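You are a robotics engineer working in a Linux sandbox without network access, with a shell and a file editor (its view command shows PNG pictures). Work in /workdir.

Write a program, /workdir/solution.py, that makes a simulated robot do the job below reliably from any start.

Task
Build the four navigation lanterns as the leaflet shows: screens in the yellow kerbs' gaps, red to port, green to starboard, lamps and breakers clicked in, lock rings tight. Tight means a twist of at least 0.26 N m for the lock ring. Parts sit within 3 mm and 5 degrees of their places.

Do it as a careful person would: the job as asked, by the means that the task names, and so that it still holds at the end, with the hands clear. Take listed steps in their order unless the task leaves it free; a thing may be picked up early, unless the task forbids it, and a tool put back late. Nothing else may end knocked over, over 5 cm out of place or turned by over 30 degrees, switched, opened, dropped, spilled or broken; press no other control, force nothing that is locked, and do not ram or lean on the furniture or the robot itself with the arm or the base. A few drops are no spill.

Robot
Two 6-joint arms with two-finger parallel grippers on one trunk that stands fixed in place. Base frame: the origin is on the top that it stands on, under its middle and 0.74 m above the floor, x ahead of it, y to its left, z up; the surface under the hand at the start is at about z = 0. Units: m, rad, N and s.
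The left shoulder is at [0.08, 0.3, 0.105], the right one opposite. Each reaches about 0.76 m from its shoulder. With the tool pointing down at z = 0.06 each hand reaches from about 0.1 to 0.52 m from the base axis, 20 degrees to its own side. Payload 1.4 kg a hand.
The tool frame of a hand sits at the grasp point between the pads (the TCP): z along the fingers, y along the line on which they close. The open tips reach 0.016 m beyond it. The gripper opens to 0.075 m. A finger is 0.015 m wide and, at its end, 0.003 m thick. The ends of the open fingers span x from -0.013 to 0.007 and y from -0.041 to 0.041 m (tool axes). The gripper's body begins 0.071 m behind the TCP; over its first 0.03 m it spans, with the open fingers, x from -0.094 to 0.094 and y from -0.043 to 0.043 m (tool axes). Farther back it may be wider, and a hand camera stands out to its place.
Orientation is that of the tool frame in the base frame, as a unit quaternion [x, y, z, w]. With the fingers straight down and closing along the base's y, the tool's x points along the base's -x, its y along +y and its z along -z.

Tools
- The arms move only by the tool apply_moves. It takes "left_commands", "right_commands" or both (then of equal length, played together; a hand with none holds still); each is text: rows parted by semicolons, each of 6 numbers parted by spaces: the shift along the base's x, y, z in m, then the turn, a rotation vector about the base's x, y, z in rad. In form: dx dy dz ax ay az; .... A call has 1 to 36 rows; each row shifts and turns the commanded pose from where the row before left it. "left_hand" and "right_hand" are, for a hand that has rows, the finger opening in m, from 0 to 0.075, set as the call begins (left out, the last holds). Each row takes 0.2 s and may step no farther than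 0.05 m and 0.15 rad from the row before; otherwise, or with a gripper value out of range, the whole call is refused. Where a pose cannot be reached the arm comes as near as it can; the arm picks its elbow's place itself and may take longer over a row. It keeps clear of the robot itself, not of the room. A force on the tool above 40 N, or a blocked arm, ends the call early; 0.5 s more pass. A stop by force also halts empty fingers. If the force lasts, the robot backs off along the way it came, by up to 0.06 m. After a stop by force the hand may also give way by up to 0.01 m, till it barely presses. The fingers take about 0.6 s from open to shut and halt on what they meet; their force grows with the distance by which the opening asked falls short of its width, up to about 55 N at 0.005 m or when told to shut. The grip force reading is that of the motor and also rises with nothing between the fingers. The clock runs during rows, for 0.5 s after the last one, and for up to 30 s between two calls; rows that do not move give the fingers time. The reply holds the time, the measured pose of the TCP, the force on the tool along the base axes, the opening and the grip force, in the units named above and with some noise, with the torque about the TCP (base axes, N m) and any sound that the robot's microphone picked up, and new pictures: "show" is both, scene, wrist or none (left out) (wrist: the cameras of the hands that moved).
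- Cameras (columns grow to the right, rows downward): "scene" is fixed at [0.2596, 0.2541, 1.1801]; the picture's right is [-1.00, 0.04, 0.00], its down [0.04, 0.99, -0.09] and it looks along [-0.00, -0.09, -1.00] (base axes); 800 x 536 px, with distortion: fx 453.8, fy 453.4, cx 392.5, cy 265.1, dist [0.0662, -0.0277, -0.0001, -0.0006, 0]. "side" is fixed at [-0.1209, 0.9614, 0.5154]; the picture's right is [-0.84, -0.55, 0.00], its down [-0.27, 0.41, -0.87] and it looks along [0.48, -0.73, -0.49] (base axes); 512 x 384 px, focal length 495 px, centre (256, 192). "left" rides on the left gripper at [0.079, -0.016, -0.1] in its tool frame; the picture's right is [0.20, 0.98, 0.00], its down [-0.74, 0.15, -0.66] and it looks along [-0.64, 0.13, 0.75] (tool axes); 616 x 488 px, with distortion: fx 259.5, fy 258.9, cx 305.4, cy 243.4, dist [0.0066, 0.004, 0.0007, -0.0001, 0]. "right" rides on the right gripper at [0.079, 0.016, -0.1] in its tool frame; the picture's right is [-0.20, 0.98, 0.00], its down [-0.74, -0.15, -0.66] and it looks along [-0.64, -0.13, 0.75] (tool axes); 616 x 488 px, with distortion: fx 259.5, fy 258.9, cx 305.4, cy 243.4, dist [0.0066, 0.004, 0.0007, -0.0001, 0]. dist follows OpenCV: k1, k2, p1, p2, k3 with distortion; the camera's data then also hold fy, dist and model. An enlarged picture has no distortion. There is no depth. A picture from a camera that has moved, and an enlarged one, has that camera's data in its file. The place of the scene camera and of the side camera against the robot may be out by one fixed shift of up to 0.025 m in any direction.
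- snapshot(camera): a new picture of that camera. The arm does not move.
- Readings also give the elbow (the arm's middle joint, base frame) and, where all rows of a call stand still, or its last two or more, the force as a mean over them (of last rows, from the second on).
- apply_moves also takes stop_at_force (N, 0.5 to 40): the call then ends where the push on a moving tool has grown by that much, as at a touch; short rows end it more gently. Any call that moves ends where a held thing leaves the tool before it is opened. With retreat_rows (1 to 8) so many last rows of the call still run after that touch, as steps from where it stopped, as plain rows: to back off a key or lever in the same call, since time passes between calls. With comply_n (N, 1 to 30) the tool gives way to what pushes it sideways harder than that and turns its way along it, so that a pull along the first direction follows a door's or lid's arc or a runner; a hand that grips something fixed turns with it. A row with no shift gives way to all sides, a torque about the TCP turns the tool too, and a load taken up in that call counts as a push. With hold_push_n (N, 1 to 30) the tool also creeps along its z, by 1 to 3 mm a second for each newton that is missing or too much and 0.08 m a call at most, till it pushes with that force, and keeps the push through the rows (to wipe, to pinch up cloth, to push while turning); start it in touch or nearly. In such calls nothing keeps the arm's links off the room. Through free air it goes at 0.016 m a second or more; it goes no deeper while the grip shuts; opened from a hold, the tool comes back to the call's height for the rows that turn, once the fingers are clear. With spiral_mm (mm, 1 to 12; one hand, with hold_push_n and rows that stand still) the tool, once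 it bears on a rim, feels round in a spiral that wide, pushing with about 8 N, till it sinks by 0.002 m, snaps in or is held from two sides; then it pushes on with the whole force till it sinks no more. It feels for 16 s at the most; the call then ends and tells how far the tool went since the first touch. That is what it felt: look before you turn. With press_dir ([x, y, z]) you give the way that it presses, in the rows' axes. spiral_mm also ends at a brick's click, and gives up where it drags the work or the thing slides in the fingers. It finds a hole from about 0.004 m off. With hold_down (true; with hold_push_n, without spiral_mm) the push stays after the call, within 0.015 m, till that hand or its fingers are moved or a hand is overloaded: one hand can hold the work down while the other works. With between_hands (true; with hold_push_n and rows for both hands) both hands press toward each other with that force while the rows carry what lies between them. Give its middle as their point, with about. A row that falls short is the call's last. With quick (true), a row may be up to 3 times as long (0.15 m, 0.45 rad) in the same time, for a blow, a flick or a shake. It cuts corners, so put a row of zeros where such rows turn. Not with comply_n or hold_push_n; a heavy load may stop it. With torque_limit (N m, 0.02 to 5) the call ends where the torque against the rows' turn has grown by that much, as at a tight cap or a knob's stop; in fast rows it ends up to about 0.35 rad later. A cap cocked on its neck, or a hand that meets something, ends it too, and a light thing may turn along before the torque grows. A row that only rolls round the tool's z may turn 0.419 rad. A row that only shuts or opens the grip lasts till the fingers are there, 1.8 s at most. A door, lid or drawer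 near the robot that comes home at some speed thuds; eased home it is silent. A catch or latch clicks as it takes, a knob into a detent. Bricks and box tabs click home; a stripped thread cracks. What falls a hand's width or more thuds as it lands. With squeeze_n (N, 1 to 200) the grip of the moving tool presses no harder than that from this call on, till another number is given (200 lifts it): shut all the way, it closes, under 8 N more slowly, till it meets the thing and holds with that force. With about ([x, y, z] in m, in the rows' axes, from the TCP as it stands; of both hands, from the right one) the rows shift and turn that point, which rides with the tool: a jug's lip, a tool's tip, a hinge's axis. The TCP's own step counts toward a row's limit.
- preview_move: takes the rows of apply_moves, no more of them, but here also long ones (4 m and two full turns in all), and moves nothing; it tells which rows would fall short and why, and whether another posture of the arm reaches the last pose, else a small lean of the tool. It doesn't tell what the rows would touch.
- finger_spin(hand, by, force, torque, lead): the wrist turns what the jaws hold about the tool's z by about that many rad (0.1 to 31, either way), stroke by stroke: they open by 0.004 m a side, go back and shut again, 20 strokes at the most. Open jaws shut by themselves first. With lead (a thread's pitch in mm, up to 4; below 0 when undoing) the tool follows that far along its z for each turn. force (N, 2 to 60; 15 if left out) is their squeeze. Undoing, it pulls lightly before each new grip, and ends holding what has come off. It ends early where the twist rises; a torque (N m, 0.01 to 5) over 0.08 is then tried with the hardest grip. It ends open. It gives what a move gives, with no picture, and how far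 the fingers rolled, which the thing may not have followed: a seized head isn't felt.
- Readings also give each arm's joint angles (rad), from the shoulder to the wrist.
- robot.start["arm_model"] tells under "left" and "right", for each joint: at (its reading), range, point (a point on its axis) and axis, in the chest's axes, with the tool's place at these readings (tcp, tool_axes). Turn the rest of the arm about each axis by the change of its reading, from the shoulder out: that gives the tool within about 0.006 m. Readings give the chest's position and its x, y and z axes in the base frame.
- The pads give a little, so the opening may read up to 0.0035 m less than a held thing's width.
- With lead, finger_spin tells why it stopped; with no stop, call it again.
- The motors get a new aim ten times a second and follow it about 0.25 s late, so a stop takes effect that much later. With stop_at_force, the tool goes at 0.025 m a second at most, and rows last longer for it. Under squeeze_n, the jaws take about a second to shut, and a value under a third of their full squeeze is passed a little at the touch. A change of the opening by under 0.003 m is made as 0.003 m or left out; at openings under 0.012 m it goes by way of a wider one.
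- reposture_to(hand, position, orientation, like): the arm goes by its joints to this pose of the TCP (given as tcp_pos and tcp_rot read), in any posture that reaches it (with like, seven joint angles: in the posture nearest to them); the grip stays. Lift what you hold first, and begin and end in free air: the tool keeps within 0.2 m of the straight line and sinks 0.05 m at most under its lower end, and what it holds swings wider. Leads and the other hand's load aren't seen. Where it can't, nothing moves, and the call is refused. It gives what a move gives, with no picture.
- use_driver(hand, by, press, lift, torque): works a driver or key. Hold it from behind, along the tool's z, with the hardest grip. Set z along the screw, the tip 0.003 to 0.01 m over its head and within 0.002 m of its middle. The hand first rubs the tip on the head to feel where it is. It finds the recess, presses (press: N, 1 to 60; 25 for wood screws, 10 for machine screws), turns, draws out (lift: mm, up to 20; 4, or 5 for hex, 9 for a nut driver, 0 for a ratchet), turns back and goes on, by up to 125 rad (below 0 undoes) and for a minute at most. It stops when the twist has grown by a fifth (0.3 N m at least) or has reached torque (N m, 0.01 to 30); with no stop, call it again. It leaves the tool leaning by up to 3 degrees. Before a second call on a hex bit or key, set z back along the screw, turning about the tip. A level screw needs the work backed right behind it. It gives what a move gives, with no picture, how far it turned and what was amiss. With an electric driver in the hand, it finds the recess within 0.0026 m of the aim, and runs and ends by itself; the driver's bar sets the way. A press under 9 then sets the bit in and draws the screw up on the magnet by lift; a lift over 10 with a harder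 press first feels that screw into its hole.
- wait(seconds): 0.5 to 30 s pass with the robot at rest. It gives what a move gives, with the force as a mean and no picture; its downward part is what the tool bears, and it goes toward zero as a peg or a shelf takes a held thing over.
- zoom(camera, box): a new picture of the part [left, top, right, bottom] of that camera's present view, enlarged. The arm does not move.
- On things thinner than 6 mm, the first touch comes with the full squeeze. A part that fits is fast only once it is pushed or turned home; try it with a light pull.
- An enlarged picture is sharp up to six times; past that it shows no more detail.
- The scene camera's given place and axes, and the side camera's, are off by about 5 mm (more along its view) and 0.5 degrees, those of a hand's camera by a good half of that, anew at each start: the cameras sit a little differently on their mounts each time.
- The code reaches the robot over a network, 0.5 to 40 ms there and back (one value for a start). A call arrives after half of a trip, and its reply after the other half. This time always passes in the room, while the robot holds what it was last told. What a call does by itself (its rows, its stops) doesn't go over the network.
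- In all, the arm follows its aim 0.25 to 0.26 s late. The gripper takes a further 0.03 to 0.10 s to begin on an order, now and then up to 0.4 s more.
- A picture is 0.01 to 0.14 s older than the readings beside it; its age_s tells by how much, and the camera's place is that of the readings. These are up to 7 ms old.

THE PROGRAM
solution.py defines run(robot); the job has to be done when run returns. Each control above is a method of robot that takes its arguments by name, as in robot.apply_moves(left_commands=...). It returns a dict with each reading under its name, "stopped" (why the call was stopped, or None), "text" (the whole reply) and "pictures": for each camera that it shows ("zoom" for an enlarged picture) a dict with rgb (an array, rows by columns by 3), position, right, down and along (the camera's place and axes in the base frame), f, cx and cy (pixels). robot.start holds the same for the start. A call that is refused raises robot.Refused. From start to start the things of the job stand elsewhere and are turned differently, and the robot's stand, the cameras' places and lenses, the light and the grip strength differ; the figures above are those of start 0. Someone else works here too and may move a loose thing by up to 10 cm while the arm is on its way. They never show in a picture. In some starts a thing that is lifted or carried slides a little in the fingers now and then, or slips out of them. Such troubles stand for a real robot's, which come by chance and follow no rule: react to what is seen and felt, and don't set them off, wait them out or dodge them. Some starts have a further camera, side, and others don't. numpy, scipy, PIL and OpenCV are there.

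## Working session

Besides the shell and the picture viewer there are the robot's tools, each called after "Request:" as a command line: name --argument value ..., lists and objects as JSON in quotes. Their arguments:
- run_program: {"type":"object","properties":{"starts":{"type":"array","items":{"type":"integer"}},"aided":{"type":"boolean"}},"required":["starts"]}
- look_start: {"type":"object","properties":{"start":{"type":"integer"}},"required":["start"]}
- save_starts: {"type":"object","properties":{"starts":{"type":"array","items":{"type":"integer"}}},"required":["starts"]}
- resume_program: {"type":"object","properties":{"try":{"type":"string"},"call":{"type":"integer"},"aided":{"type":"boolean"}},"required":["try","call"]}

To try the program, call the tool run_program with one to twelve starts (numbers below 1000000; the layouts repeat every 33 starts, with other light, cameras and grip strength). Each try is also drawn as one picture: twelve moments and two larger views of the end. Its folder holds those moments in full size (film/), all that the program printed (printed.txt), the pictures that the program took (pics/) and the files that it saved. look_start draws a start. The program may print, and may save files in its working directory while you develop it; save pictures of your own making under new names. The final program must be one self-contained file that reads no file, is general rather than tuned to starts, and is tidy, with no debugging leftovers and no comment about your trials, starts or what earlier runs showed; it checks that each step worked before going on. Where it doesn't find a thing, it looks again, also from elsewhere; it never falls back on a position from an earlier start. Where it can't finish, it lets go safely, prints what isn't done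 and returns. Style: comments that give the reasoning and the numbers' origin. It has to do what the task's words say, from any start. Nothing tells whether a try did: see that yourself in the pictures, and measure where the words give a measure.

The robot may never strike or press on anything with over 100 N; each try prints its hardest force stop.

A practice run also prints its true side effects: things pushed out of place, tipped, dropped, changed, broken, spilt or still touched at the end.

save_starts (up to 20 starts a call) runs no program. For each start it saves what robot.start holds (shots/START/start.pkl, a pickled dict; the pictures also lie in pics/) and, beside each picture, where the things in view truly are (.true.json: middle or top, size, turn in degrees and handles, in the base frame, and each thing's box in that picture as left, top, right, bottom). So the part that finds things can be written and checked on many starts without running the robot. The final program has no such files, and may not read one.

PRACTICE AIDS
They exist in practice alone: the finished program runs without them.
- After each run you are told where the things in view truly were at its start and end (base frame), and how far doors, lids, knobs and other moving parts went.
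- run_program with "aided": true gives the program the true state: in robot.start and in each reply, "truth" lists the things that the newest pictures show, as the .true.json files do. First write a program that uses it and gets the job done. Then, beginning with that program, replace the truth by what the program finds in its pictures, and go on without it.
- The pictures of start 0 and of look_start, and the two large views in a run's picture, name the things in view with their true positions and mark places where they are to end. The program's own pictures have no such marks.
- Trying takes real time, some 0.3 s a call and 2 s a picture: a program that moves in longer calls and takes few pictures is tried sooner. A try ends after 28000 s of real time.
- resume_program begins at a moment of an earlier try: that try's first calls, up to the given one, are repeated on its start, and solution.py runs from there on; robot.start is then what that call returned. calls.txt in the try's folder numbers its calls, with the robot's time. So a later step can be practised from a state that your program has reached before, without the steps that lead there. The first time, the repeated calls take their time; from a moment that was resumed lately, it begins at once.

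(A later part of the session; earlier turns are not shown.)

```bash
cd /workdir && cat src/h_hands.py
```

```text
# ------------------------------------------------------------------------------------------------------ handling

LOOK_RISE = 0.035  # from this far over its grip, the hand's camera sees a part clear of the fingers
LEAST_RISE = 0.016  # where the arm can't go that high
CLOSE_REACHES = np.array([3, 2, 1, 0.6, 0.5]) * MM
GOOD_FIT, POOR_FIT = 0.7, 0.46  # in a close view a right fit mostly finds 0.8 of the edges, a wrong one under 0.4


def fit_resting(view, shape, expected, turns, hidden):
    """Finds a resting part within 12 mm of where it is expected, trying some turns about the vertical."""
    middle = shift(*carry(expected, shape.middle))
    tries = [middle @ turn(2, angle) @ inv(middle) @ expected for angle in turns]
    _, pixels, T = max(((*best_shift(view, shape, T, 12 * MM, hidden), T) for T in tries), key=lambda one: one[0])
    T, fits = slid(view, T, pixels, middle[:3, 3]), []
    for farther in np.array([0, -5, 5]) * MM:  # away from the bar, the hand's height may be a few millimetres off
        start = shift(*farther * unit(middle[:3, 3] - view.pose[:3, 3])) @ T
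        fits.append(fit_pose([view], shape, start, shift(*carry(T, shape.middle)),
                             [5 * MM, 5 * MM, 1.5 * MM, 0.3 * DEG, 0.3 * DEG, 10 * DEG], CLOSE_REACHES, hidden, T))
        if fits[-1].support > GOOD_FIT:
            break
    return max(fits, key=lambda fit: fit.support)


def nearest_alike(kind, pose, like):
    """Of the poses in which a part looks as it does at `pose`, the one turned least from `like`."""
    if kind.round:
        return pose @ turn(2, heading_of(pose[:3, :3].T @ like[:3, 0]))
    return max(pose @ kind.symmetries, key=lambda T: np.trace(T[:3, :3].T @ like[:3, :3]))


def padded(shape, pose, factor):
    """A shape's outline points, spread out round its middle."""
    return carry(pose, shape.middle + (shape.hull - shape.middle) * factor)


def tips_on(tool, point):
    """The pose, turned like `tool`, at which the shut fingers' lowest edge, or their flat end, is on a point."""
    ends = np.array([(FINGER_FRONT, 0, FINGER[0, 0]), (FINGER[0, 1], 0, FINGER[0, 0])])
    heights = carry(tool, ends)[:, 2]
    touching = ends[heights.argmin()] if np.ptp(heights) > MM else ends.mean(axis=0)
    return shift(*point - carry(tool, touching)) @ tool


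class Hands:
    """Picks parts up and puts them down. A part that is held is not among the bench's."""

    def __init__(self, arms, bench, survey):
        self.arms, self.bench, self.survey = arms, bench, survey

    def travel(self, arm, T, rise, **options):
        """Takes the tool by a free way to a height over a pose, with the other arm folded away to its own side."""
        if not self.bench.try_swing(arm.other, arm.other.parked):
            raise Trouble(f'the {arm.other.side} arm is in the way')
        arm.rest = np.zeros(6)
        over, at = arm.joints_for(np.array([raised(T, rise), T]))
        try:
            if not slack_of(np.array([over, at])).min() > -1 * DEG:
                raise NoWay(f'the {arm.side} arm does not reach that far')
            self.bench.swing(arm, over, [np.clip(at, JOINT_LOW, JOINT_HIGH)], **options)
        except Trouble:
            arm.shunned.append(T)
            raise

    def place_of(self, part, obstacles):
        """Where a part lies, rated for its usual grips and, if these are awkward there, for the best odd ones too."""
        kind = part.kind
        start = Place(part.pose, LOOK_RISE).rate(kind, kind.grips, self.arms, obstacles)
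        for rise in (LOOK_RISE, LEAST_RISE):
            if start.costs.min() > (3 if rise == LOOK_RISE else 20):
                costs = Place(part.pose, rise).rate(kind, kind.odd_grips, self.arms, obstacles).costs
                grips = np.r_[kind.grips, kind.odd_grips[np.unique(costs.argsort(axis=1)[:, :20])]].view(np.recarray)
                start = Place(part.pose, rise).rate(kind, grips, self.arms, obstacles)
        return start

    def route(self, part, goal):
        """The transfers that bring a part to a place, setting it down on the way where it has to be."""
        kind, obstacles = part.kind, self.bench.obstacles(part)
        start = self.place_of(part, obstacles)
        grips = start.grips
        route, relays = [Transfer(start, goal.rate(kind, grips, self.arms, obstacles))], []
        if not np.isfinite(start.costs.min() + goal.costs.min()):
            return route
        upright, lying = ([rest for rest in kind.rests if low < rest[2, 2] <= high] for low, high in ((0.9, 1), (-0.9, 0.9)))
        spots = self.bench.free_spots(part, self.arms[0])
        # A part that stands is the easier to take again, and stays where it is put.
        for batch, rests in ((spots, upright), (spots[:8], lying), (spots[8:], lying)):
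            if cost_of(route) < (2 if rests is upright else 4) * Transfer.EFFORT * len(route):
                break
            for spot, rest in itertools.product(batch, rests):
                spins = SPINS[:1] if kind.round and rests is upright else SPINS[::2]
                relays += [Place(spot @ spin @ rest, LOOK_RISE).rate(kind, grips, self.arms, obstacles) for spin in spins]
            route = cheapest_route(start, goal, relays)
        return route

    def locate(self, arm, part):
        """Corrects a resting part's pose by a close picture."""
        view = arm.look(padded(part.shape, part.pose, 1.3))
        arm.cover_hand(view)
        for other in self.bench.parts:
            ranges = [np.linalg.norm(one.middle() - view.pose[:3, 3]) for one in (other, part)]
            if 0.04 < ranges[0] < ranges[1] - 0.015:
                view.cover(carry(other.pose, other.shape.hull))
        spins = (0,) if part.kind.round and abs(part.pose[2, 2]) > 0.9 else np.array([0, -12, 12]) * DEG
        fit = fit_resting(view, part.shape, part.pose, spins, lambda P: self.bench.hides(P, part))
        if DEBUG: note('locate', view, part.shape, fit, part.pose)
        if fit.support < POOR_FIT or fit.count < 25:
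            self.bench.forget(part)
            self.survey.look_with(arm)
            raise Trouble(f'the {part} is not where it was')
        part.pose, part.score = nearest_alike(part.kind, fit.pose, part.pose), 1.0

    def pick(self, part, transfer):
        arm, rise = self.arms[transfer.arm], transfer.start.rise
        grip = inv(part.pose) @ transfer.takes
        self.travel(arm, transfer.takes, rise, opening=FULLY_OPEN)
        self.locate(arm, part)
        T = part.pose @ grip
        if not slack_of(arm.joints_for(np.array([T, raised(T, rise)]))).min() > -1 * DEG:
            raise NoWay(f'the {part} lies beyond the reach of that grip')
        arm.shunned.append(T)  # till the grip has worked
        self.grasp(arm, part, T, rise, transfer.grip.width, transfer.grip.opening)
        arm.lift(rise)
        arm.shunned.pop()
        return arm

    def grasp(self, arm, part, T, rise, width, opening):
        """Comes down to the tool pose T and shuts the fingers on a part."""
        self.bench.forget(part)
        left = arm.descend(T, rise, opening=opening)
        if DEBUG: print('   at grip', s6(step_between(T, arm.tool())))
        if left > 5 * MM:
            raise Trouble(f'the fingers came down on something at the {part}')
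        found = arm.set_fingers(0, part.kind.squeeze)
        if DEBUG: print(f'   gripped {found / MM:.1f} of {width / MM:.1f}', arm.read('finger_force'))
        if not width - 5 * MM < found < width + 3 * MM:
            arm.set_fingers(free_opening(max(width, found)))
            raise Trouble(f'the fingers missed the {part}')
        if part.kind is LAMPS and abs(part.pose[2, 2]) < 0.5:  # one that lay askew has swung square to the fingers
            pads, skew = shift(*carry(T, PAD)), wrap(4 * (heading_of(T[:3, 1]) - heading_of(part.pose[:3, 2]))) / 4
            part.pose = pads @ turn(2, skew) @ inv(pads) @ part.pose
        pose = inv(arm.tool()) @ part.pose
        pose[1, 3] = (inv(T) @ part.pose)[1, 3]  # the fingers centre what they take
        arm.held, part.built = Hold(part, pose, found), False

    def measure_hold(self, arm):
        """Corrects the held part's pose in the fingers by a close picture; it may have slid and turned there."""
        hold = arm.held
        if not arm.still_holds():
            raise Trouble(f'the {hold.part} slipped out of the fingers')
        view = arm.look(padded(hold.shape, arm.tool() @ hold.pose, 1.3))
        to_tool, pads, expected = inv(view.tool), view.tool @ shift(*PAD), view.tool @ hold.pose

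        def hidden(P):
            return in_fingers(carry(to_tool, P), view.opening, 0.7 * MM) | self.bench.hides(P)

        def fit_from(start):
            return fit_pose([view], hold.shape, start, pads, [2 * MM, 0.5 * MM, 2 * MM, 1 * DEG, 4 * DEG, 3 * DEG],
                            CLOSE_REACHES, hidden)

        best = fit_from(expected)
        merit = best.support + 0.05
        for angle in (0, -12, 12, -25, 25):
            if best.support < GOOD_FIT + 0.1 * (angle == 0):
                T = pads @ turn(1, angle * DEG) @ inv(pads) @ expected
                fit = fit_from(slid(view, T, best_shift(view, hold.shape, T, 12 * MM, hidden)[1], pads[:3, 3], False))
                if fit.support - 0.15 * (angle != 0) > merit:  # a turn is rare, and needs clear evidence
                    best, merit = fit, fit.support - 0.15 * (angle != 0)
        if DEBUG: note('hold', view, hold.shape, best, expected, hidden, frame=pads)
        if best.support > 0.35:
            hold.pose = to_tool @ best.pose

    def tool_for(self, arm, pose):
        """The tool's pose, close to its present turn, that puts the held part at `pose`."""
        return nearest_alike(arm.held.part.kind, pose, arm.tool() @ arm.held.pose) @ inv(arm.held.pose)

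    def carry_over(self, arm, poses, rise, on_bar, extra=0.0):
        """Takes the held part over the handiest of some poses, each with an `extra` cost; gives that pose."""
        for _ in range(4):
            tools = poses @ inv(arm.held.pose)
            costs = extra + grip_costs(arm, tools, free_opening(arm.held.width, 7 * MM), rise, self.bench.obstacles(),
                                       on_bar, lenient=True)
            best = np.unravel_index(costs.argmin(), costs.shape)
            if not np.isfinite(costs[best]):
                break
            try:
                self.travel(arm, tools[best], rise)
                return poses[best]
            except NoWay as trouble:
                print(trouble)
        raise Trouble(f'the {arm.held.part} is not held in a way that lets it be put there')

    def release(self, arm, pose, rise):
        """Lets go of a part that has come to rest. The load comes off first, or the soft arm would spring down."""
        part = arm.held.part
        arm.follow([arm.tool()])
        arm.set_fingers(free_opening(arm.held.width))
        arm.held, part.pose, part.score = None, pose, 1.0
        self.bench.parts.append(part)
        arm.lift(rise)

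    def set_down(self, arm, poses, extra=0.0):
        """Stands the held part on the bench in the handiest of some poses."""
        pose = self.carry_over(arm, poses, LOOK_RISE, False, extra)
        self.measure_hold(arm)
        T = self.tool_for(arm, pose)
        left = arm.descend(raised(T, -2 * MM), LOOK_RISE)
        if DEBUG: print('   set down', s6(step_between(T, arm.tool())))
        if left > 10 * MM:
            arm.shunned.append(T)
            raise Trouble(f'something lies where the {arm.held.part} was to go')
        self.release(arm, T @ arm.held.pose, LOOK_RISE)

    def put_aside(self, arm):
        """Sets the held part down wherever the arm best can: at rest if it may be, else just as it is held."""
        hold, kind = arm.held, arm.held.part.kind
        rests = kind.rests + [resting(hold.shape, DOWN @ hold.pose)]
        poses = np.array(self.bench.free_spots(hold.part, arm))[:, None, None] @ SPINS[:, None] @ np.array(rests)
        order = 0.1 * np.arange(len(poses))[:, None, None]
        self.set_down(arm, poses, np.r_[[4 - 4 * rest[2, 2] for rest in kind.rests], 15] + order)

    def free(self, part):
        """Makes a part that no hand can take easier to get at: moves a neighbour away, or else rakes a ring in."""
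        apart = lambda pose: np.linalg.norm(pose[:3, 3] - part.middle())
        for other in sorted(self.bench.loose(), key=lambda other: apart(other.pose))[:5]:
            if (other is not part and other.kind is not BREAKERS and apart(other.pose) < 0.18
                    and np.isfinite(self.place_of(part, self.bench.obstacles(part, other)).costs.min())):
                for spot in [spot for spot in self.bench.free_spots(other, self.arms[0]) if apart(spot) > 0.2][:2]:
                    route = self.route(other, Place(spot @ other.kind.rests[0], LOOK_RISE))
                    if np.isfinite(cost_of(route)):
                        return self.set_down(self.pick(other, route[0]), route[0].end.pose @ other.kind.symmetries)
        if part.kind is not RINGS:
            raise Trouble('no arm can bring the part there')
        arm, stroke = self.best_rake(part)
        self.travel(arm, stroke[0], LOOK_RISE, opening=FULLY_OPEN)
        self.locate(arm, part)
        arm.set_fingers(0, part.kind.squeeze)
        self.rake(part, *self.best_rake(part, arm))

    def best_rake(self, part, arm=None):
        """The arm and the tool's poses with which the shut fingers, their tips in a ring, draw it to a better place.

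        Rolled by a right angle the hand has its camera aside, so it can lean farther out than it can for a grip.
        """
        obstacles, options = self.bench.obstacles(part), []
        for heading, length in itertools.product(np.arange(0, 360, 20) * DEG, (0.06, 0.11, 0.17)):
            way = np.linspace(0, length, 7)[:, None] * [np.cos(heading), np.sin(heading), 0]
            points = part.middle() - 3 * MM * UP + way
            if min(obstacle.distance(points[1:]).min() for obstacle in obstacles) < RING.radius + 8 * MM:
                continue
            there = Place(shift(*way[-1]) @ part.pose, LOOK_RISE).rate(RINGS, RINGS.grips, self.arms, obstacles).costs.min()
            for one, roll in itertools.product([arm] if arm else self.arms, (-np.pi / 2, np.pi / 2)):
                out = points - one.stand()[:3, 3]
                tools = turn(2, heading_of(out))[:, None] @ turn(1, -np.arange(10, 61, 5) * DEG) @ DOWN @ turn(2, roll)
                tools[..., :3, 3] = points[:, None] - FINGER[0, 0] * tools[..., :3, 2]
                costs = grip_costs(one, tools, 0.0, LOOK_RISE, obstacles, False)
                turned = 5 * (one is arm and abs(one.joints()[5] - roll) > 0.8)
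                options.append((costs.min(axis=1).max() + min(there, 40 * np.linalg.norm(out[-1])) + 10 * length + turned,
                                one, tools[np.arange(len(tools)), costs.argmin(axis=1)]))
        cost, *best = min(options, key=lambda option: option[0], default=[np.inf])
        if DEBUG and np.isfinite(cost): print('   rake', round(cost, 1), best[0].side, best[1][[0, -1], :3, 3].ravel() / MM, 180 - lean_of(best[1]) / DEG, best[0].joints_for(best[1][0]) / DEG)
        if not np.isfinite(cost):
            raise Trouble('no arm reaches the ring')
        return best

    def rake(self, part, arm, stroke):
        self.bench.forget(part)
        if arm.descend(stroke[0], LOOK_RISE) < 8 * MM:
            arm.follow([T for a, b in zip(stroke, stroke[1:]) for T in line_between(a, b, 6 * MM)], pause=1)
        arm.lift(LOOK_RISE)
        arm.set_fingers(FULLY_OPEN)
        self.survey.search(self.survey.sure_parts() + 1)
```

```bash
cd /workdir && cat src/i_job.py
```

```text
# ------------------------------------------------------------------------------------------------------- the job

STATIONS = ('port', 'masthead', 'stern', 'starboard')


class Seat:
    """Where a part belongs. Heights are those of the part's underside over the bench, in mm.

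    It comes down from `clear`, can hang up on some `rims`, comes to rest at `rests`, and is pressed or screwed on from
    there to `home`. It passes the first rim best a little `aside`, along its own x.
    """

    def __init__(self, station, kind, colour, clear, rims, rests, home, x=0.0, heading=0.0, aside=0.0):
        self.station, self.kind, self.colour = station, kind, colour
        self.on_bar = shift(x, STATION_Y[station], rests * MM) @ turn(2, heading)
        self.rise, self.sink, self.aside = (clear - rests) * MM, (rests - home) * MM, aside * MM
        self.rims = (np.array(rims) - rests) * MM
        self.part, self.snapped, self.done = None, False, False
        self.turned, self.higher = 0.0, 2 * MM  # how far a lock ring has been screwed on, and how high it is held

    def __str__(self):
        return f'{STATIONS[self.station]} {self.kind.name}'


def leaflet_steps():
    """The leaflet's five steps, each with its four seats from port to starboard."""
    stations, facing = range(4), KERBS[:, 0] + np.pi
    return [[Seat(k, LAMPS, 'white', 50, [41.2], 28, 26) for k in stations],
            [Seat(k, SCREENS[sort], colour, 75, [41.2], 35.8, 35.8, heading=facing[k], aside=0.8 if sort == 1 else 0.2)
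             for k, sort, colour in zip(stations, (0, 1, 2, 0), ('black', 'blue', 'grey', 'black'))],
            # A lens has most play round a screen when it is aimed toward the screen's middle.
            [Seat(k, LENSES, colour, 79, [71.8, 41.2], 35.8, 35.8, heading=facing[k], aside=aside)
             for k, colour, aside in zip(stations, ('red', 'clear', 'clear', 'green'), (0.4, 4, 0.6, 0.4))],
            [Seat(k, RINGS, 'black', 93, [75], 33, 29) for k in stations],
            [Seat(k, BREAKERS, colour, 40, [29.9], 23.4, 22.4, x=HOLDER_X)
             for k, colour in enumerate(('purple', 'red', 'orange', 'purple'))]]


class Job:
    # Each try is aimed this far along the hand's camera's line of sight, where a picture tells least.
    AIMS = np.array([0, -1.2, 1.2, 0, -2.5, 2.5]) * MM
    THREAD_PITCH, THREAD = 2 * MM, 4 * np.pi  # a ring is home after two turns
    # A free-running ring reads up to 0.18 N m from the joints' friction, so this reading means 0.37 N m or more.
    TIGHT = 0.55

    def __init__(self, robot):
        self.rig, self.bench = Rig(robot), Bench()
        self.arms = left, right = [Arm(self.rig, side) for side in FOOT]
        left.other, right.other = right, left
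        self.survey = Survey(self.rig, self.bench, self.arms)
        self.hands = Hands(self.arms, self.bench, self.survey)
        self.steps = leaflet_steps()
        self.seats = [seat for step in self.steps for seat in step]

    def prepare(self):
        for arm in self.arms:
            arm.swing([np.r_[arm.joints()[0], FOLDED], arm.parked])  # back and up, over everything
        self.survey.find_bar()
        for arm in self.arms:  # as far aside as the room allows, now that it is known
            any(self.bench.has_room(arm, q) and self.bench.try_swing(arm, q) for q in map(arm.turned_out, (1.0, 0.8, 0.6)))
        if self.survey.find_bar() < 0.6:
            raise Trouble('the scene camera does not show the bar')
        for arm in self.arms:
            self.bench.try_swing(arm.other, arm.other.parked)
            self.bench.calibrate(arm)
        self.survey.search(len(self.seats))

    def build(self):
        for number, step in enumerate(self.steps):
            for _, seat in itertools.product(range(8), step):
                # Nothing goes on a lantern that lacks an earlier part; the breakers stand apart.
                ready = seat.kind is BREAKERS or number == 0 or self.steps[number - 1][seat.station].done
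                if ready and not seat.done:
                    self.attempt(seat)

    def attempt(self, seat):
        if DEBUG: print(f'== {seat} t={self.rig.readings["clock"]:.0f} cpu={time.process_time():.0f}')
        self.rig.snapped = seat.snapped
        try:
            if seat.part is None:
                self.bring(seat)
            if seat.kind is RINGS:
                self.screw(seat)
            elif seat.sink:
                self.click(seat)
            seat.done = True
        except Trouble as trouble:
            print(f'{seat}: {trouble}')
            seat.snapped = self.rig.snapped
            self.clear_hands()
            if self.survey.sure_parts() < len(self.seats):
                self.survey.search(len(self.seats))

    def clear_hands(self):
        """Lifts the hands off the work and sets down what they hold."""
        for arm, first in itertools.product(self.arms, (True, False, False, False)):
            try:
                if not arm.still_holds() and arm.opening == 0:
                    arm.follow([arm.tool()])
                    arm.set_fingers(free_opening(arm.read('gripper_width')))
                if first and arm.tool()[2, 3] < 0.1:
                    arm.lift(min(0.1 - arm.tool()[2, 3], 0.06))
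                if arm.still_holds():
                    self.hands.put_aside(arm)
            except Trouble as trouble:
                print(trouble)

    def bring(self, seat):
        """Fetches the handiest part of the right sort, by way of other grips if need be, and puts it in its seat."""
        goal = Place(self.bench.bar @ seat.on_bar, seat.rise, on_bar=True)
        for _ in range(5):
            self.survey.check()
            routes = {part: self.hands.route(part, goal) for part in self.bench.loose(seat.kind, seat.colour)}
            if not routes:
                raise Trouble('the part is not to be seen')
            part = min(routes, key=lambda part: cost_of(routes[part]) + 20 * (part.score < Survey.SURE))
            if not np.isfinite(cost_of(routes[part])):
                self.hands.free(part)
                continue
            transfer = routes[part][0]
            if DEBUG: route_note(part, routes[part])
            arm = self.hands.pick(part, transfer)
            if transfer.end is goal:
                return self.insert(arm, seat)
            self.hands.set_down(arm, transfer.end.pose @ part.kind.symmetries)
        raise Trouble('the part does not come within reach')

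    def insert(self, arm, seat):
        """Puts the held part into its seat. Where that fails, it is lifted, measured and aimed anew."""
        pose, part = self.bench.bar @ seat.on_bar, arm.held.part
        self.hands.carry_over(arm, pose @ part.kind.symmetries, seat.rise, True)
        for along in self.AIMS:
            self.hands.measure_hold(arm)
            self.rig.snapped = False
            T = self.hands.tool_for(arm, pose)
            T = shift(*along * unit(T[:2, 0])) @ T
            if DEBUG: T = shift(*test_offset(seat)) @ T
            T = self.lower(arm, T, seat)
            if T is not None and self.held_in_seat(arm, seat):
                width, seat.arm, seat.tool = arm.held.width, arm, T
                self.hands.release(arm, nearest_alike(part.kind, pose, T @ arm.held.pose), seat.rise)
                part.built = True
                if self.sits(arm, part):
                    seat.part = part
                    return
                self.hands.grasp(arm, part, T, seat.rise, width, free_opening(width))
            arm.lift(seat.rise + pose[2, 3] - (arm.tool() @ arm.held.pose)[2, 3])
        raise Trouble('the part does not go in')

    def lower(self, arm, T, seat):
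        """Lowers the held part past each rim toward the tool pose T. Gives the pose it ends at, or None."""
        pose = self.bench.bar @ seat.on_bar
        aside = shift(*seat.aside * pose[:2, 0])
        at = aside @ raised(T, seat.rise)
        arm.settle(at, 1 * MM, tries=1)
        self.bench.sight_bar(arm)
        arm.settle(at, 0.4 * MM)
        if DEBUG: print('   over', s6(step_between(at, arm.tool())))
        for rim in [*seat.rims, 2 * MM]:
            for stop in (aside @ raised(T, rim + above) for above in (16 * MM, 9 * MM, 3.5 * MM)):
                if rim in seat.rims and at[2, 3] - stop[2, 3] > 4 * MM and arm.height_over(at) < 4 * MM:
                    arm.glide(at, stop)
                    at = stop
            # 5 mm beyond a rim the soft arm pushes with under 3 N, too little to tip a part in the fingers.
            goal = aside @ raised(T, rim - 5 * MM)
            arm.follow(line_between(at, goal, 2.5 * MM), pause=1)
            if DEBUG: print('   down', round(rim / MM - 5, 1), s6(step_between(T, arm.tool())))
            if arm.height_over(goal) > 2.2 * MM and arm.height_over(T) > 2.7 * MM:
                if not self.feel_way(arm, goal, seat):
                    return None
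                if rim < 0.02:  # this rim guides the part right into its seat
                    T = shift(*arm.tool()[:2, 3] - goal[:2, 3]) @ T
            at, aside = goal, np.eye(4)
        return T if arm.height_over(T) < 3.2 * MM else None

    @staticmethod
    def feel_way(arm, T, seat):
        """Slides a part that hangs on a rim over T round and round, pressing lightly, until it drops in.

        It begins to slide at a sideways push of about 1 N, and then 2 mm farther out for each newton more. The push
        grows so slowly that the spiral's turns lie closer together than a seat is wide. A screen is twisted, too.
        """
        T = raised(T, arm.height_over(T))
        axis = shift(*(T @ arm.held.pose)[:3, 3])
        for first in range(0, 4 if seat.kind is BREAKERS else 8, 2):
            turns = first + np.arange(1, 17) / 8
            twists = 2.5 * DEG * (seat.kind in SCREENS) * np.sin(2 * np.pi * turns * 1.6)
            push = (0.75 + 0.15 * turns) * np.exp(2j * np.pi * turns)
            arm.push([*axis @ turn(2, twists) @ inv(axis) @ T, T, T],
                     [*np.c_[push.real, push.imag, np.full(16, -1.7)], -2.5 * UP, -3 * UP])
            if DEBUG: print('   feel', first, s6(step_between(T, arm.tool())))
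            if arm.height_over(T) < -2.5 * MM:
                return True
        return False

    def held_in_seat(self, arm, seat):
        """Whether the part is down in its seat; on a rim it may have slid or tipped in the fingers instead."""
        self.bench.sight_bar(arm)
        self.hands.measure_hold(arm)
        stands, pose = arm.tool() @ arm.held.pose, self.bench.bar @ seat.on_bar
        if DEBUG: print('   in seat', s6(step_between(nearest_alike(arm.held.part.kind, pose, stands), stands)))
        high = carry(stands, arm.held.shape.middle)[2] - carry(pose, arm.held.shape.middle)[2]
        foot = min(carry(stands, [(0, 0, 0), (0, 0, arm.held.shape.height)]), key=lambda end: end[2])
        aside = (foot - pose[:3, 3]) @ arm.tool()[:3, 1]  # across the camera's line of sight, where a picture tells most
        return high < 3.5 * MM and abs(aside) < (1.8 if seat.kind is BREAKERS else 3) * MM

    def sits(self, arm, part):
        """Whether a part on the bar is seen in its place."""
        for _ in range(2):
            view = arm.look(padded(part.shape, part.pose, 1.3))
            arm.cover_hand(view)
            hidden = lambda P: self.bench.hides(P, part)
            fits = [fit_pose([view], part.shape, raised(part.pose, height), shift(*part.middle()),
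                             [1.5 * MM, 1.5 * MM, 3 * MM, 2 * DEG, 2 * DEG, 6 * DEG], CLOSE_REACHES, hidden, part.pose)
                    for height in (0, 5 * MM)]
            fit = max(fits, key=lambda fit: fit.support + 0.05 * (fit is fits[0]))
            if DEBUG: note('seated', view, part.shape, fit, part.pose, hidden, more=[round(f.support, 2) for f in fits])
            moved = np.linalg.norm(carry(fit.pose, part.shape.middle) - part.middle())
            spin = 0 if part.kind.round else step_between(part.pose, fit.pose)[5]
            # The edges of an empty holder alone give a breaker's fit up to 0.5.
            if (fit.support > (0.58 if part.kind is BREAKERS else POOR_FIT) and moved < 3.2 * MM
                    and abs(spin) < (4 if part.kind in SCREENS else 10) * DEG):
                return True
            self.bench.sight_bar(arm)
        return False

    def best_press(self, seat):
        """The arm and the tool pose for pressing on a part's top: upright, and as near as may be to where a hand is."""
        top = raised(self.bench.bar @ seat.on_bar, seat.part.shape.height)
        turned = [*top @ SPINS @ DOWN, *top @ SPINS @ turn(1, 15 * DEG) @ DOWN, *top @ SPINS @ turn(1, -15 * DEG) @ DOWN]
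        tools, options = np.array([tips_on(T, top[:3, 3]) for T in [seat.tool, *turned]]), []
        for arm in self.arms:
            away = np.array([np.linalg.norm(step_between(arm.tool(), T)[3:]) for T in tools])
            costs = (grip_costs(arm, tools, 4 * MM, 0.02, self.bench.obstacles(seat.part), True) + 2 * (arm is not seat.arm)
                     + ((np.pi - lean_of(tools)) / (8 * DEG)) ** 2 + 1.5 * (away > 4 * DEG) + 0.3 * away)
            if seat.kind is BREAKERS:  # the two tips should stand side by side along its narrow top
                costs += 4 * (tools[:, :3, 1] @ top[:3, 0]) ** 2
            options.append((costs.min(), arm, tools[costs.argmin()]))
        cost, arm, T = min(options, key=lambda option: option[0])
        if not np.isfinite(cost):
            raise Trouble('no arm can press the part in')
        return arm, T

    def click(self, seat):
        """Presses a lamp or a breaker home with the fingers' tips, harder and harder until it snaps."""
        if not self.rig.snapped:
            arm, T = self.best_press(seat)
            if not 5 * MM < arm.height_over(T) < 0.05 or np.linalg.norm(step_between(arm.tool(), T)[[0, 1, 3, 4, 5]]
                                                                       / [0.03, 0.03, 0.07, 0.07, 0.07]) > 1:
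                self.hands.travel(arm, T, 0.02)
                self.bench.sight_bar(arm)
            arm.set_fingers(4 * MM, 200)
            arm.settle(raised(T, 8 * MM), 0.6 * MM)
            arm.follow([raised(T, 5 * MM), raised(T, 2 * MM), T])
            force, slid_off = 0, False
            # They snap at 16 to 26 N, and the robot stops by itself at 40 N.
            while not (self.rig.snapped or slid_off) and force < 44 and arm.read('ft_force')[2] < 32:
                force, before = max(force + 4, 12), force
                arm.push([T] * 4, -np.outer(np.linspace(before, force, 5)[1:], UP))
                slid_off = np.linalg.norm(step_between(T, arm.tool())[:3]) > 7 * MM
                if DEBUG: print('   press', force, s6(step_between(T, arm.tool())), arm.read('ft_force'))
            arm.push([T] * 4, -np.outer(np.linspace(force, 0, 5)[1:], UP))
            arm.lift(0.02)
            if not self.rig.snapped:
                arm.shunned.append(T)
                self.take_stock(arm, seat)
                raise Trouble('the part does not click in')
        seat.part.pose = raised(seat.part.pose, -seat.sink)

    def take_stock(self, arm, seat):
        """After a failure at a seat: forgets its part if that is no longer there."""
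        arm.set_fingers(FULLY_OPEN / 2)
        if not self.sits(arm, seat.part):
            self.bench.forget(seat.part)
            seat.part = None

    def best_stroke(self, seat):
        """The arm, the grip and the first and last heading of the longest clockwise stroke round a ring."""
        grips, obstacles = RINGS.grips.pose[:5], self.bench.obstacles(seat.part)
        tools, options = (self.bench.bar @ seat.on_bar @ SPINS)[None] @ grips[:, None], []
        for arm in self.arms:
            low, high = (grip_costs(arm, tools, 0.07, rise, obstacles, True) for rise in (5 * MM, seat.rise))
            for half in (4, 3, 2, 1):  # in steps of 15 degrees
                costs = np.max([high] + [np.roll(low, k, axis=1) for k in range(-half, half + 1)], axis=0) + 16 / half
                grip, middle = np.unravel_index(costs.argmin(), costs.shape)
                options.append((costs.min() + 2 * (arm is not seat.arm), arm, grips[grip],
                                (middle + half) * 15 * DEG, (middle - half) * 15 * DEG))
        cost, *stroke = min(options, key=lambda option: option[0])
        if DEBUG: print('   stroke', round(cost, 1), stroke[0].side, round(180 - lean_of(stroke[1]) / DEG), np.array(stroke[2:]) / DEG)
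        if not np.isfinite(cost):
            raise Trouble('no arm can turn the ring')
        return stroke

    def screw(self, seat):
        """Screws a lock ring down, stroke by stroke, until the twist shows it tight."""
        arm, grip, first, last = self.best_stroke(seat)

        def tool_at(heading, lower=0.0):
            sunk = min(seat.turned / (2 * np.pi) * self.THREAD_PITCH, seat.sink)
            return raised(self.bench.bar @ seat.on_bar, seat.higher - sunk - lower) @ turn(2, heading) @ grip

        def turn_to(start, end, lower):
            arm.follow([tool_at(a, lower) for a in np.linspace(start, end, 2 + int(abs(end - start) / 0.125))[1:]])

        heading = (first + last) / 2
        self.hands.travel(arm, tool_at(heading), seat.rise, opening=0.07)
        self.bench.sight_bar(arm)
        if arm.descend(tool_at(heading), seat.rise) > 5 * MM:
            raise Trouble('the fingers came down on something')
        twist, stiff, squeeze, limit = 0.0, 0.0, 24, seat.turned + 1.75 * self.THREAD
        while twist < self.TIGHT and seat.turned < limit:
            turn_to(heading, first, 0)
            heading, slipped = first, 0.0
            found = arm.set_fingers(0, squeeze)
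            if abs(found - RINGS.grips.width[0]) > 4 * MM:
                raise Trouble('the fingers missed the ring')
            while twist < self.TIGHT and heading > last + 1e-3 and slipped < 20 * DEG:
                # The twist rises within 10 degrees, and fingers that slip much farther would walk off the ring.
                step = min(20 * DEG if stiff < 0.25 else 4 * DEG, heading - last)
                turn_to(heading, heading - step, 2 * MM)
                heading, seat.turned, twist = heading - step, seat.turned + step, arm.read('moment')[2]
                slipped, stiff = slipped + step * (twist > 0.25), max(twist, stiff - 0.03)
                if DEBUG: print(f'   turn {seat.turned / DEG:.0f} {twist:.2f}', s6(step_between(tool_at(heading), arm.tool())), arm.read('ft_force'), found)
            squeeze += 8 * (slipped >= 20 * DEG)
            arm.follow([arm.tool()])
            arm.set_fingers(0.07)
            if stiff > 0.3 and seat.turned < self.THREAD - 100 * DEG and seat.higher < 6 * MM:
                twist, stiff, squeeze, seat.higher = 0.0, 0.0, 24, seat.higher + 2.5 * MM  # the fingers rub on the foot
        turn_to(heading, (first + last) / 2, 0)
        arm.lift(seat.rise)
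        if twist < self.TIGHT:
            raise Trouble('the ring does not take the thread')
        seat.part.pose = raised(self.bench.bar @ seat.on_bar, -seat.sink)
        self.sits(arm, seat.part)

    def leave(self):
        self.clear_hands()
        for arm in self.arms:
            self.bench.try_swing(arm, arm.parked)


def run(robot):
    job = Job(robot)
    if DEBUG: JOB.append(job)
    try:
        job.prepare()
        if DEBUG: dump(job)
        job.build()
    except (Trouble, robot.Refused) as trouble:
        print(f'Giving up: {trouble}')
    if job.bench.bar is not None:
        job.leave()
    undone = [str(seat) for seat in job.seats if not seat.done]
    print(f'Not done: {", ".join(undone)}.' if undone else 'All four lanterns are built.')
```

```bash
cd /workdir && cat src/f_bench.py src/c_models.py
```

```text
# ---------------------------------------------------------------------------------------------------- the bench

BAR = Bar()
# The bar is screwed to the middle of a 0.85 by 1.4 m top with a wall at its far edge. In the bar's frame:
WALL_X, SIDE_Y = 0.42, 0.75  # other furniture may stand right beside the top
IN_USE = (-0.41, 0.38, -0.68, 0.68)
CELL = 4 * MM  # of the grid that is laid over this part of it
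TABS, TABS_X = Block(30, 410, 0, 3), -25 * MM  # the steel tabs at the board's ends
BOARD_CORNERS = np.array(list(itertools.product(BOARD[:2], BOARD[2:], (0, BOARD_TOP))))


def level_grid(frame, x0, x1, y0, y1, pitch):
    x, y = np.meshgrid(np.arange(x0, x1, pitch), np.arange(y0, y1, pitch), indexing='ij')
    return carry(frame, np.stack([x, y, 0 * x], axis=-1))


def rough_bars(view):
    """Likely poses of the bar ahead of the robot, by its red-brown board round the pale lanterns and labels."""
    pitch, reach, margins = 4 * MM, 0.36, np.array([-0.11, 0.06, -0.21, 0.21])
    board = level_grid(shift(z=BOARD_TOP), *margins, pitch)
    bare = ((board[..., 0] > -0.068) & (board[..., 0] < BOARD[1]) & (np.abs(board[..., 1]) < BOARD[3])
            & ~BAR.contains(board, 3 * MM))
    found = []
    for frame in shift(0.38) @ turn(2, np.arange(-60, 61, 3) * DEG):
        pixels = view.project(level_grid(raised(frame, BOARD_TOP), *margins + reach * np.array([-1, 1, -1, 1]), pitch))
        red, green, _ = np.moveaxis(np.log(view.sample(pixels) + 5), -1, 0)
        shown = view.shows(pixels)
        # The board's red exceeds its green by 0.3 to 0.7 (log) more than that of the bench does, or 0.15 in glare.
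        brown = np.clip((red - green - np.percentile((red - green)[shown], 35) - 0.05) / 0.15, 0, 1) * shown
        scores = cv2.matchTemplate(brown.astype(np.float32), np.where(bare, 1, -0.7).astype(np.float32), cv2.TM_CCORR)
        for _ in range(3):
            _, score, _, (j, i) = cv2.minMaxLoc(scores)
            cv2.circle(scores, (j, i), 20, -1e6, -1)
            found.append((score, frame @ shift(i * pitch - reach, j * pitch - reach)))
    chosen = []
    for _, pose in sorted(found, key=lambda one: -one[0]):
        if all(np.linalg.norm(pose[:3, 3] - other[:3, 3]) > 0.04 for other in chosen):
            chosen.append(pose)
    return chosen[:8]


def fit_bar_from_above(view, rough):
    return fit_pose([view], BAR, rough, rough, [8 * MM, 8 * MM, 25 * MM, 0.05 * DEG, 0.05 * DEG, 2 * DEG],
                    np.array([12, 8, 5, 3, 2, 1, 1]) * MM)


class Clutter:
    """An obstacle: the marked cells of the bench's grid, up to one height."""

    def __init__(self, bar, marked, top):
        self.inverse, self.top = inv(bar @ shift(IN_USE[0], IN_USE[2])), top
        self.away = np.minimum(cv2.distanceTransform((~marked).view(np.uint8), cv2.DIST_L2, 5) * CELL, 1)

    def distance(self, P):
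        at = np.round(carry(self.inverse, P)[..., :2] / CELL).astype(int)
        i, j = np.moveaxis(np.clip(at, 0, np.array(self.away.shape) - 1), -1, 0)
        return np.hypot(self.away[i, j], np.maximum(P[..., 2] - self.top, 0))


class Bench:
    """What is known of the bench: the bar's pose, the parts, and everything else that is in the way."""

    def __init__(self):
        self.bar = None
        self.parts, self.fixtures, self.clutter = [], [], []
        self.unseen = None  # a Clutter of the cells that no picture has shown

    def on_bar(self, station, x=0.0, z=0.0):
        return self.bar @ shift(x, STATION_Y[station], z)

    def loose(self, kind=None, colour=None):
        return [part for part in self.parts if not part.built and kind in (None, part.kind)
                and colour in (None, part.colour)]

    def forget(self, part):
        self.parts = [other for other in self.parts if other is not part]

    def obstacles(self, *without):
        x0, x1, _, y1 = BOARD
        found = [Prism(self.bar @ shift((x0 + x1) / 2), (x1 - x0) / 2, y1, 0, -0.05, BOARD_TOP),
                 Prism(self.bar @ shift(TABS_X), TABS.x, TABS.y, 0, -0.05, TABS.top)]
        for station in range(4):
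            found += [Prism(self.on_bar(station), 0, 0, radius * MM, 0, top)
                      for radius, top in ((30, FOOT_TOP), (24.5, NECK_TOP), (17, COLLAR_TOP))]
            found.append(Prism(self.on_bar(station, HOLDER_X), 9 * MM, 15 * MM, 0, 0, HOLDER_TOP))
        return found + self.fixtures + self.clutter + [prism_round(part.shape, part.pose) for part in self.parts
                                                       if part not in without]

    def hides(self, P, without=None):
        """Whether points lie in the bar or in a part that stands on it."""
        inside = BAR.contains(carry(inv(self.bar), P), -0.4 * MM)
        for part in self.parts:
            if part.built and part is not without:
                inside |= part.shape.contains(carry(inv(part.pose), P), 0)
        return inside

    def free_spots(self, part, arm):
        """Spots on the bench where a part may be set down for a new grip, the roomiest and handiest first."""
        x, y = np.meshgrid(np.arange(-0.27, 0.24, 0.015), np.arange(-0.58, 0.58, 0.015))
        spots = carry(self.bar, np.c_[x.ravel(), y.ravel(), np.full(x.size, 5 * MM)])
        ranges = np.array([np.linalg.norm(spots - foot, axis=1) for foot in FOOT.values()])
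        room = np.min([obstacle.distance(spots) for obstacle in self.obstacles(part) + [self.unseen]]
                      + [obstacle.distance(spots) - 0.04 for obstacle in robot_stand(arm)], axis=0) - part.shape.radius
        # The arms are most nimble about 0.28 m from their feet; a spot that both reach is worth more.
        merit = (np.minimum(room, 0.06) - 0.15 * np.abs(ranges - 0.28).min(axis=0)
                 + 0.02 * np.clip((0.52 - ranges.max(axis=0)) / 0.1, 0, 1))
        merit[(room < 15 * MM) | (spots[:, 0] < 0.05) | (ranges.min(axis=0) > 0.5)] = -np.inf
        chosen = []
        while len(chosen) < 24 and np.isfinite(merit.max()):
            chosen.append(spots[merit.argmax()])
            merit[np.linalg.norm(spots - chosen[-1], axis=1) < 0.06] = -np.inf
        return [shift(x, y) for x, y, _ in chosen]

    def swing(self, arm, q, beyond=(), **options):
        """Takes an arm to a posture by a free way."""
        arm.swing(free_path(arm, q, self.obstacles(), beyond), **options)

    def try_swing(self, arm, q):
        try:
            if joint_distance(arm.joints(), q) > 0.1:
                self.swing(arm, q)
            return True
        except Trouble:
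            return False

    def has_room(self, arm, q):
        q = np.atleast_2d(q)
        return clearance(*body_balls(arm, q, arm.tool_at(q), FULLY_OPEN), self.obstacles()) > 0.015

    def cover_built(self, view):
        for part in self.parts:
            if part.built:
                view.cover(carry(part.pose, part.shape.hull))

    def search_bar(self, view):
        """Finds the bar in a picture from an arm that is not yet calibrated, and so up to 30 mm and 8 degrees off."""
        eye, fits = view.pose, []
        for roll in np.array([0, -3, 3, -6, 6]) * DEG:
            start = eye @ turn(2, roll) @ inv(eye) @ self.bar
            for pixels in likely_shifts(view, BAR, start, 0.28 * view.focal[0], 3):
                pan, tilt = np.arctan(pixels / view.focal)
                T = eye @ turn(1, pan) @ turn(0, -tilt) @ inv(eye) @ start
                fits.append(self.fit_bar(view, T, 30 * MM, (12, 8, 5, 3, 2)))
        fit = max(fits, key=lambda fit: fit.support * fit.count ** 0.25)
        return self.fit_bar(view, fit.pose, 30 * MM, (8, 5, 5, 3, 3, 2, 1, 1))

    def fit_bar(self, view, start, doubt, reaches):
        return fit_pose([view], BAR, start, view.tool, [doubt / 2] * 3 + [doubt / 0.4] * 3, np.array(reaches) * MM,
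                        expected=self.bar)

    def sight_bar(self, arm):
        """Takes a picture and corrects the arm's pose by the bar, if enough of that is in view."""
        view = arm.look()
        arm.cover_hand(view)
        self.cover_built(view)
        fit = self.fit_bar(view, self.bar, 4 * MM, (3, 2, 1, 1))
        if fit.support < 0.8:
            fit = max(fit, self.fit_bar(view, self.bar, 4 * MM, (8, 5, 3, 2, 1, 1)), key=lambda fit: fit.support)
        if DEBUG: note('sight', view, BAR, fit, self.bar, keep=fit.support < 0.7)
        if fit.support > 0.55 and fit.count > 60:
            arm.take_sighting(view, self.bar @ inv(fit.pose) @ view.pose)

    def viewpoints(self, arm):
        """Postures from which the hand sees the bar well from a safe height, the most different ones first."""
        q = np.random.default_rng(0).uniform([-1.6, -0.9, 0.6, -0.3, -0.7, -1.6], [1.6, 1.1, 2.5, 1.45, 0.7, 1.6],
                                             (20000, 6))
        tools = arm.tool_at(q)
        lanterns = np.array([self.on_bar(k, HOLDER_X / 2, FOOT_TOP)[:3, 3] for k in range(4)])
        seen = carry(inv(tools @ arm.camera_in_tool()), lanterns)
        well = ((np.abs(seen[..., :2]) < seen[..., 2:] * [0.8, 0.55]).all(axis=-1)
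                & (np.linalg.norm(seen, axis=-1) < 0.4)).sum(axis=1)
        range_ = np.linalg.norm(seen, axis=-1).min(axis=1)
        fit = ((well >= 2) & (tools[:, 2, 3] > 0.11) & (tools[:, 2, 3] < 0.2) & (lean_of(tools) > 130 * DEG)
               & (slack_of(q) > 5 * DEG))
        centres, radii = body_balls(arm, q[fit], tools[fit], FULLY_OPEN)
        fit[fit] = np.minimum(clearance(centres, radii + 0.02, self.obstacles()), robot_gap(arm, centres, radii) - 0.02) > 0.025
        fit &= range_ < np.percentile(range_[fit], 20) + 0.06
        q, chosen = q[fit], [np.argmin(range_[fit] - 0.03 * well[fit])]
        for _ in range(13):
            chosen.append(np.linalg.norm(q[:, None] - q[chosen], axis=-1).min(axis=1).argmax())
        return q[chosen]

    def calibrate(self, arm):
        """Fits the camera's place on the hand to four views of the fingertips, and the arm's model to eight of the bar."""
        tips, tips_found = [], False
        for q in self.viewpoints(arm):
            if len(arm.sightings) == 8 or not self.try_swing(arm, q):
                continue
            if len(tips) < 4 or not tips_found:
                tips.append(arm.look(carry(arm.tool(), OpenFingertips().points)))
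                tips_found = arm.find_fingertips(tips)
            view = arm.look()
            arm.cover_hand(view)
            fit = self.search_bar(view) if len(arm.sightings) < 3 else self.fit_bar(view, self.bar, 10 * MM, (8, 5, 3, 2, 1, 1))
            if DEBUG: note('calib', view, BAR, fit, self.bar, keep=fit.support < 0.7, more=tips_found)
            if tips_found and fit.support > 0.72 and fit.count > 200:
                arm.learn(view, self.bar @ inv(fit.pose) @ view.pose)
        if len(arm.sightings) < 4:
            raise Trouble(f'the {arm.side} arm could not be calibrated on the bar')

# ------------------------------------------------------------------------------------------- the bar and its parts
# Sizes in mm, measured with these same edge fits from many sides. The bar's frame lies on the bench midway between
# the lanterns: x points away from the labels, y toward port.

BOARD_TOP, FOOT_TOP, NECK_TOP, COLLAR_TOP, HOLDER_TOP = 18 * MM, 25.7 * MM, 35.8 * MM, 41.2 * MM, 29.9 * MM
BOARD = (-89 * MM, 39 * MM, -184 * MM, 184 * MM)
STATION_Y = np.array([135, 45, -45, -135]) * MM  # port, masthead, stern, starboard
HOLDER_X = -56 * MM
# Each yellow kerb's middle and half width; a screen stands opposite, with 4 degrees of play at either end.
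KERBS = np.array([(56.25, 52.1), (0, 108.2), (180, 63.2), (-56.25, 52.1)]) * DEG

LAMP = Shape(Tube(0, 7.5, 0, 16.4, rims='b'), Tube(0, 8.95, 16.4, 40.9), Tube(0, 7.9, 40.9, 42, rims='t'))
WIDE_SCREEN, MEDIUM_SCREEN, NARROW_SCREEN = (Shape(Tube(12.9, 16.85, 0, 36, half)) for half in (123.7, 112.5, 67.5))
LENS = Shape(Tube(0, 24.1, 0, 2.6), Tube(0, 21, 2.6, 47.9, rims='t'), Tube(0, 19, 47.9, 50, rims='t'))
RING = Shape(Tube(26.2, 28.85, 0, 11, rims='b'), Tube(21.8, 28.85, 11, 14.2, rims='t'))
BREAKER = Shape(Block(2, 15, 0, 9.1), Block(8, 20, 8.3, 33.7, rounding=0.55))


class Bar:
    """The bar's edges, each with the colour step from outside to inside, and the parts that stand on it."""

    PALE, YELLOW, BLACK = np.array([0, 0.6, 0.8]), np.array([0.45, 0.35, -0.82]), np.array([-0.9, 0.1, 0.4])
    BRIGHT, BROWN = np.full(3, 0.577), np.array([0, -0.8, -0.6])
    ANY, FAR, NEAR = 0, 1, -1  # a top rim is an outline only on its far side, a bottom rim on its near side

    def __init__(self):
        edges = [(rectangle(*BOARD, BOARD_TOP, 8 * MM), self.BROWN, self.FAR)]
        for y, (middle, half) in zip(STATION_Y, KERBS):
            holder = (HOLDER_X - 9 * MM, HOLDER_X + 9 * MM, -15 * MM, 15 * MM)
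            kerb = (middle - half, middle + half)
            for (P, T), step, side in (
                    (rectangle(-85.5 * MM, -70.4 * MM, -42 * MM, 42 * MM, BOARD_TOP, 3.5 * MM), self.PALE, self.ANY),
                    (arc(29.9 * MM, BOARD_TOP, 4 * MM), self.PALE, self.NEAR),
                    (arc(29.9 * MM, FOOT_TOP, 4 * MM), self.PALE, self.FAR),
                    (arc(24.5 * MM, NECK_TOP, 5 * MM), self.BRIGHT, self.ANY),
                    (arc(8.25 * MM, COLLAR_TOP, 2.5 * MM), -self.BRIGHT, self.ANY),
                    (arc(12 * MM, COLLAR_TOP, 2.5 * MM, *kerb), -self.YELLOW, self.ANY),
                    (arc(17 * MM, COLLAR_TOP, 2.5 * MM, *kerb), self.YELLOW, self.FAR),
                    (rectangle(*holder, HOLDER_TOP, 3 * MM), self.BLACK, self.FAR),
                    (rectangle(*holder, BOARD_TOP, 3 * MM), self.BLACK, self.NEAR)):
                edges.append(((P + [0, y, 0], T), step, side))
        self.points, self.tangents = joined([edge for edge, _, _ in edges])
        self.steps = np.concatenate([np.tile(step, (len(edge[0]), 1)) for edge, step, _ in edges])
        self.sides = np.concatenate([np.full(len(edge[0]), side) for edge, _, side in edges])
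        self.lantern = Shape(Tube(0, 29.9, 0, FOOT_TOP / MM), Tube(0, 24.5, 0, NECK_TOP / MM),
                             Tube(8.25, 12, 0, COLLAR_TOP / MM))
        self.holder = Block(18, 30, 0, HOLDER_TOP / MM)

    def contains(self, P, margin):
        """Whether points lie in a lantern's base or a breaker's holder."""
        nearest = STATION_Y[np.clip(np.round((STATION_Y[0] - P[..., 1]) / 0.09), 0, 3).astype(int)]
        Q = P - nearest[..., None] * [0, 1, 0]
        return self.lantern.contains(Q, margin) | self.holder.contains(Q - [HOLDER_X, 0, 0], margin)

    def wires(self, eye):
        outward = np.c_[self.tangents[:, 1], -self.tangents[:, 0], np.zeros(len(self.points))]
        facing = (outward * unit(eye - self.points)).sum(axis=1)
        seen = (self.sides == self.ANY) | (self.sides * facing < -0.05)
        seen[seen] = ~self.contains(sight_lines(self.points[seen], eye, 0.04), -0.5 * MM).any(axis=1)
        return self.points[seen], self.tangents[seen], self.steps[seen]


# ---------------------------------------------------------------------------------------------------- the hand
# In the tool's frame. A finger is a wedge: its front edge runs straight at x = 7 mm, its tip is a 10 mm flat at
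# z = 16 mm, and its back slopes up to the slide. Rows: z, x of the back, thickness (mm).

FINGER = np.array([(16, -3, 3), (-10, -22, 7), (-35, -44, 18), (-52, -75, 25), (-57, -94, 25), (-75, -94, 25)]) * MM
FINGER_FRONT = 7 * MM
PAD = np.array([2.0, 0.0, 12.0]) * MM  # the fingers toe in a little, so they grip here, close to the tips
FULLY_OPEN = 0.075
SLIDE = np.array(list(itertools.product((-0.094, 0.01), (-0.043, 0.043), (-0.09, -0.062))))
CAMERA_CUBE = np.array([0.081, 0.0, -0.102])


def finger_pieces(opening):
    """The fingers and the slide as convex pieces, each given by its corners."""
    pieces = [SLIDE]
    for side, k in itertools.product((-1, 1), range(len(FINGER) - 1)):
        pieces.append(np.array([(x, side * (opening / 2 + y), z) for z, back, thick in FINGER[k:k + 2]
                                for x, y in ((FINGER_FRONT, 0), (FINGER_FRONT, thick), (back, 0), (back, thick / 2))]))
    return pieces


def in_fingers(P, opening, margin):
    """Whether points (tool frame) lie in a finger."""
    z, out = P[..., 2], np.abs(P[..., 1]) - opening / 2
    back, thick = (np.interp(-z, -FINGER[:, 0], FINGER[:, k]) for k in (1, 2))
    return ((z < FINGER[0, 0] + margin) & (P[..., 0] < FINGER_FRONT + margin) & (P[..., 0] > back - margin)
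            & (out > -margin) & (out < thick + margin))


def hand_balls(side):
    """Balls that outline the shut hand: x, y, z, radius, and how far each moves in y as the opening grows."""
    balls = []
    for z in np.array([16, 8, 0, -10, -22, -35, -45, -57]) * MM:
        back, thick = (np.interp(-z, -FINGER[:, 0], FINGER[:, k]) for k in (1, 2))
        for sign, x in itertools.product((-1, 1), np.linspace(back, FINGER_FRONT, 2 + int(-back / 0.02))):
            balls += [(x, 0, z, 0, sign / 2), (x, sign * thick, z, 0, sign / 2)]
    balls += [(x, y, -0.07, 0.01, 0) for x in np.linspace(-0.086, 0.002, 5) for y in (-0.035, -0.012, 0.012, 0.035)]
    balls += [(-0.044, 0, -0.11, 0.04, 0), (*WRIST_IN_TOOL, 0.06, 0)]
    camera = CAMERA_CUBE + [0, -0.016 if side == 'left' else 0.016, 0]
    balls += [(*(camera * [share, share, 1] - [0, 0, 0.008]), 0.008, 0) for share in (0.2, 0.45, 0.7)]
    balls = np.array(balls + [(*camera, 0.02, 0)])
    balls[:, 3] += 0.03 * np.linalg.norm(balls[:, :3] - PAD, axis=1)  # the outline is less sure far from the pads
    return balls


HAND_BALLS = {side: hand_balls(side) for side in FOOT}


class OpenFingertips:
    """The outline of the fully open fingers' ends, dark against whatever lies behind them."""

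    def __init__(self):
        outline = np.array([(7, 51.9, -28), (7, 44.3, -10), (7, 40.3, 15.6), (7, 37.5, 16), (-3, 37.5, 15.2),
                            (-16, 38.6, -2)]) * MM
        one = joined([segment(a, b, (0.3 if i == 2 else 1.5) * MM)
                      for i, (a, b) in enumerate(zip(outline, outline[1:]))])
        self.points, self.tangents = joined([one, (one[0] * [1, -1, 1], one[1] * [-1, 1, -1])])

    def wires(self, eye):
        return self.points, self.tangents, np.tile(-Bar.BRIGHT, (len(self.points), 1))
```

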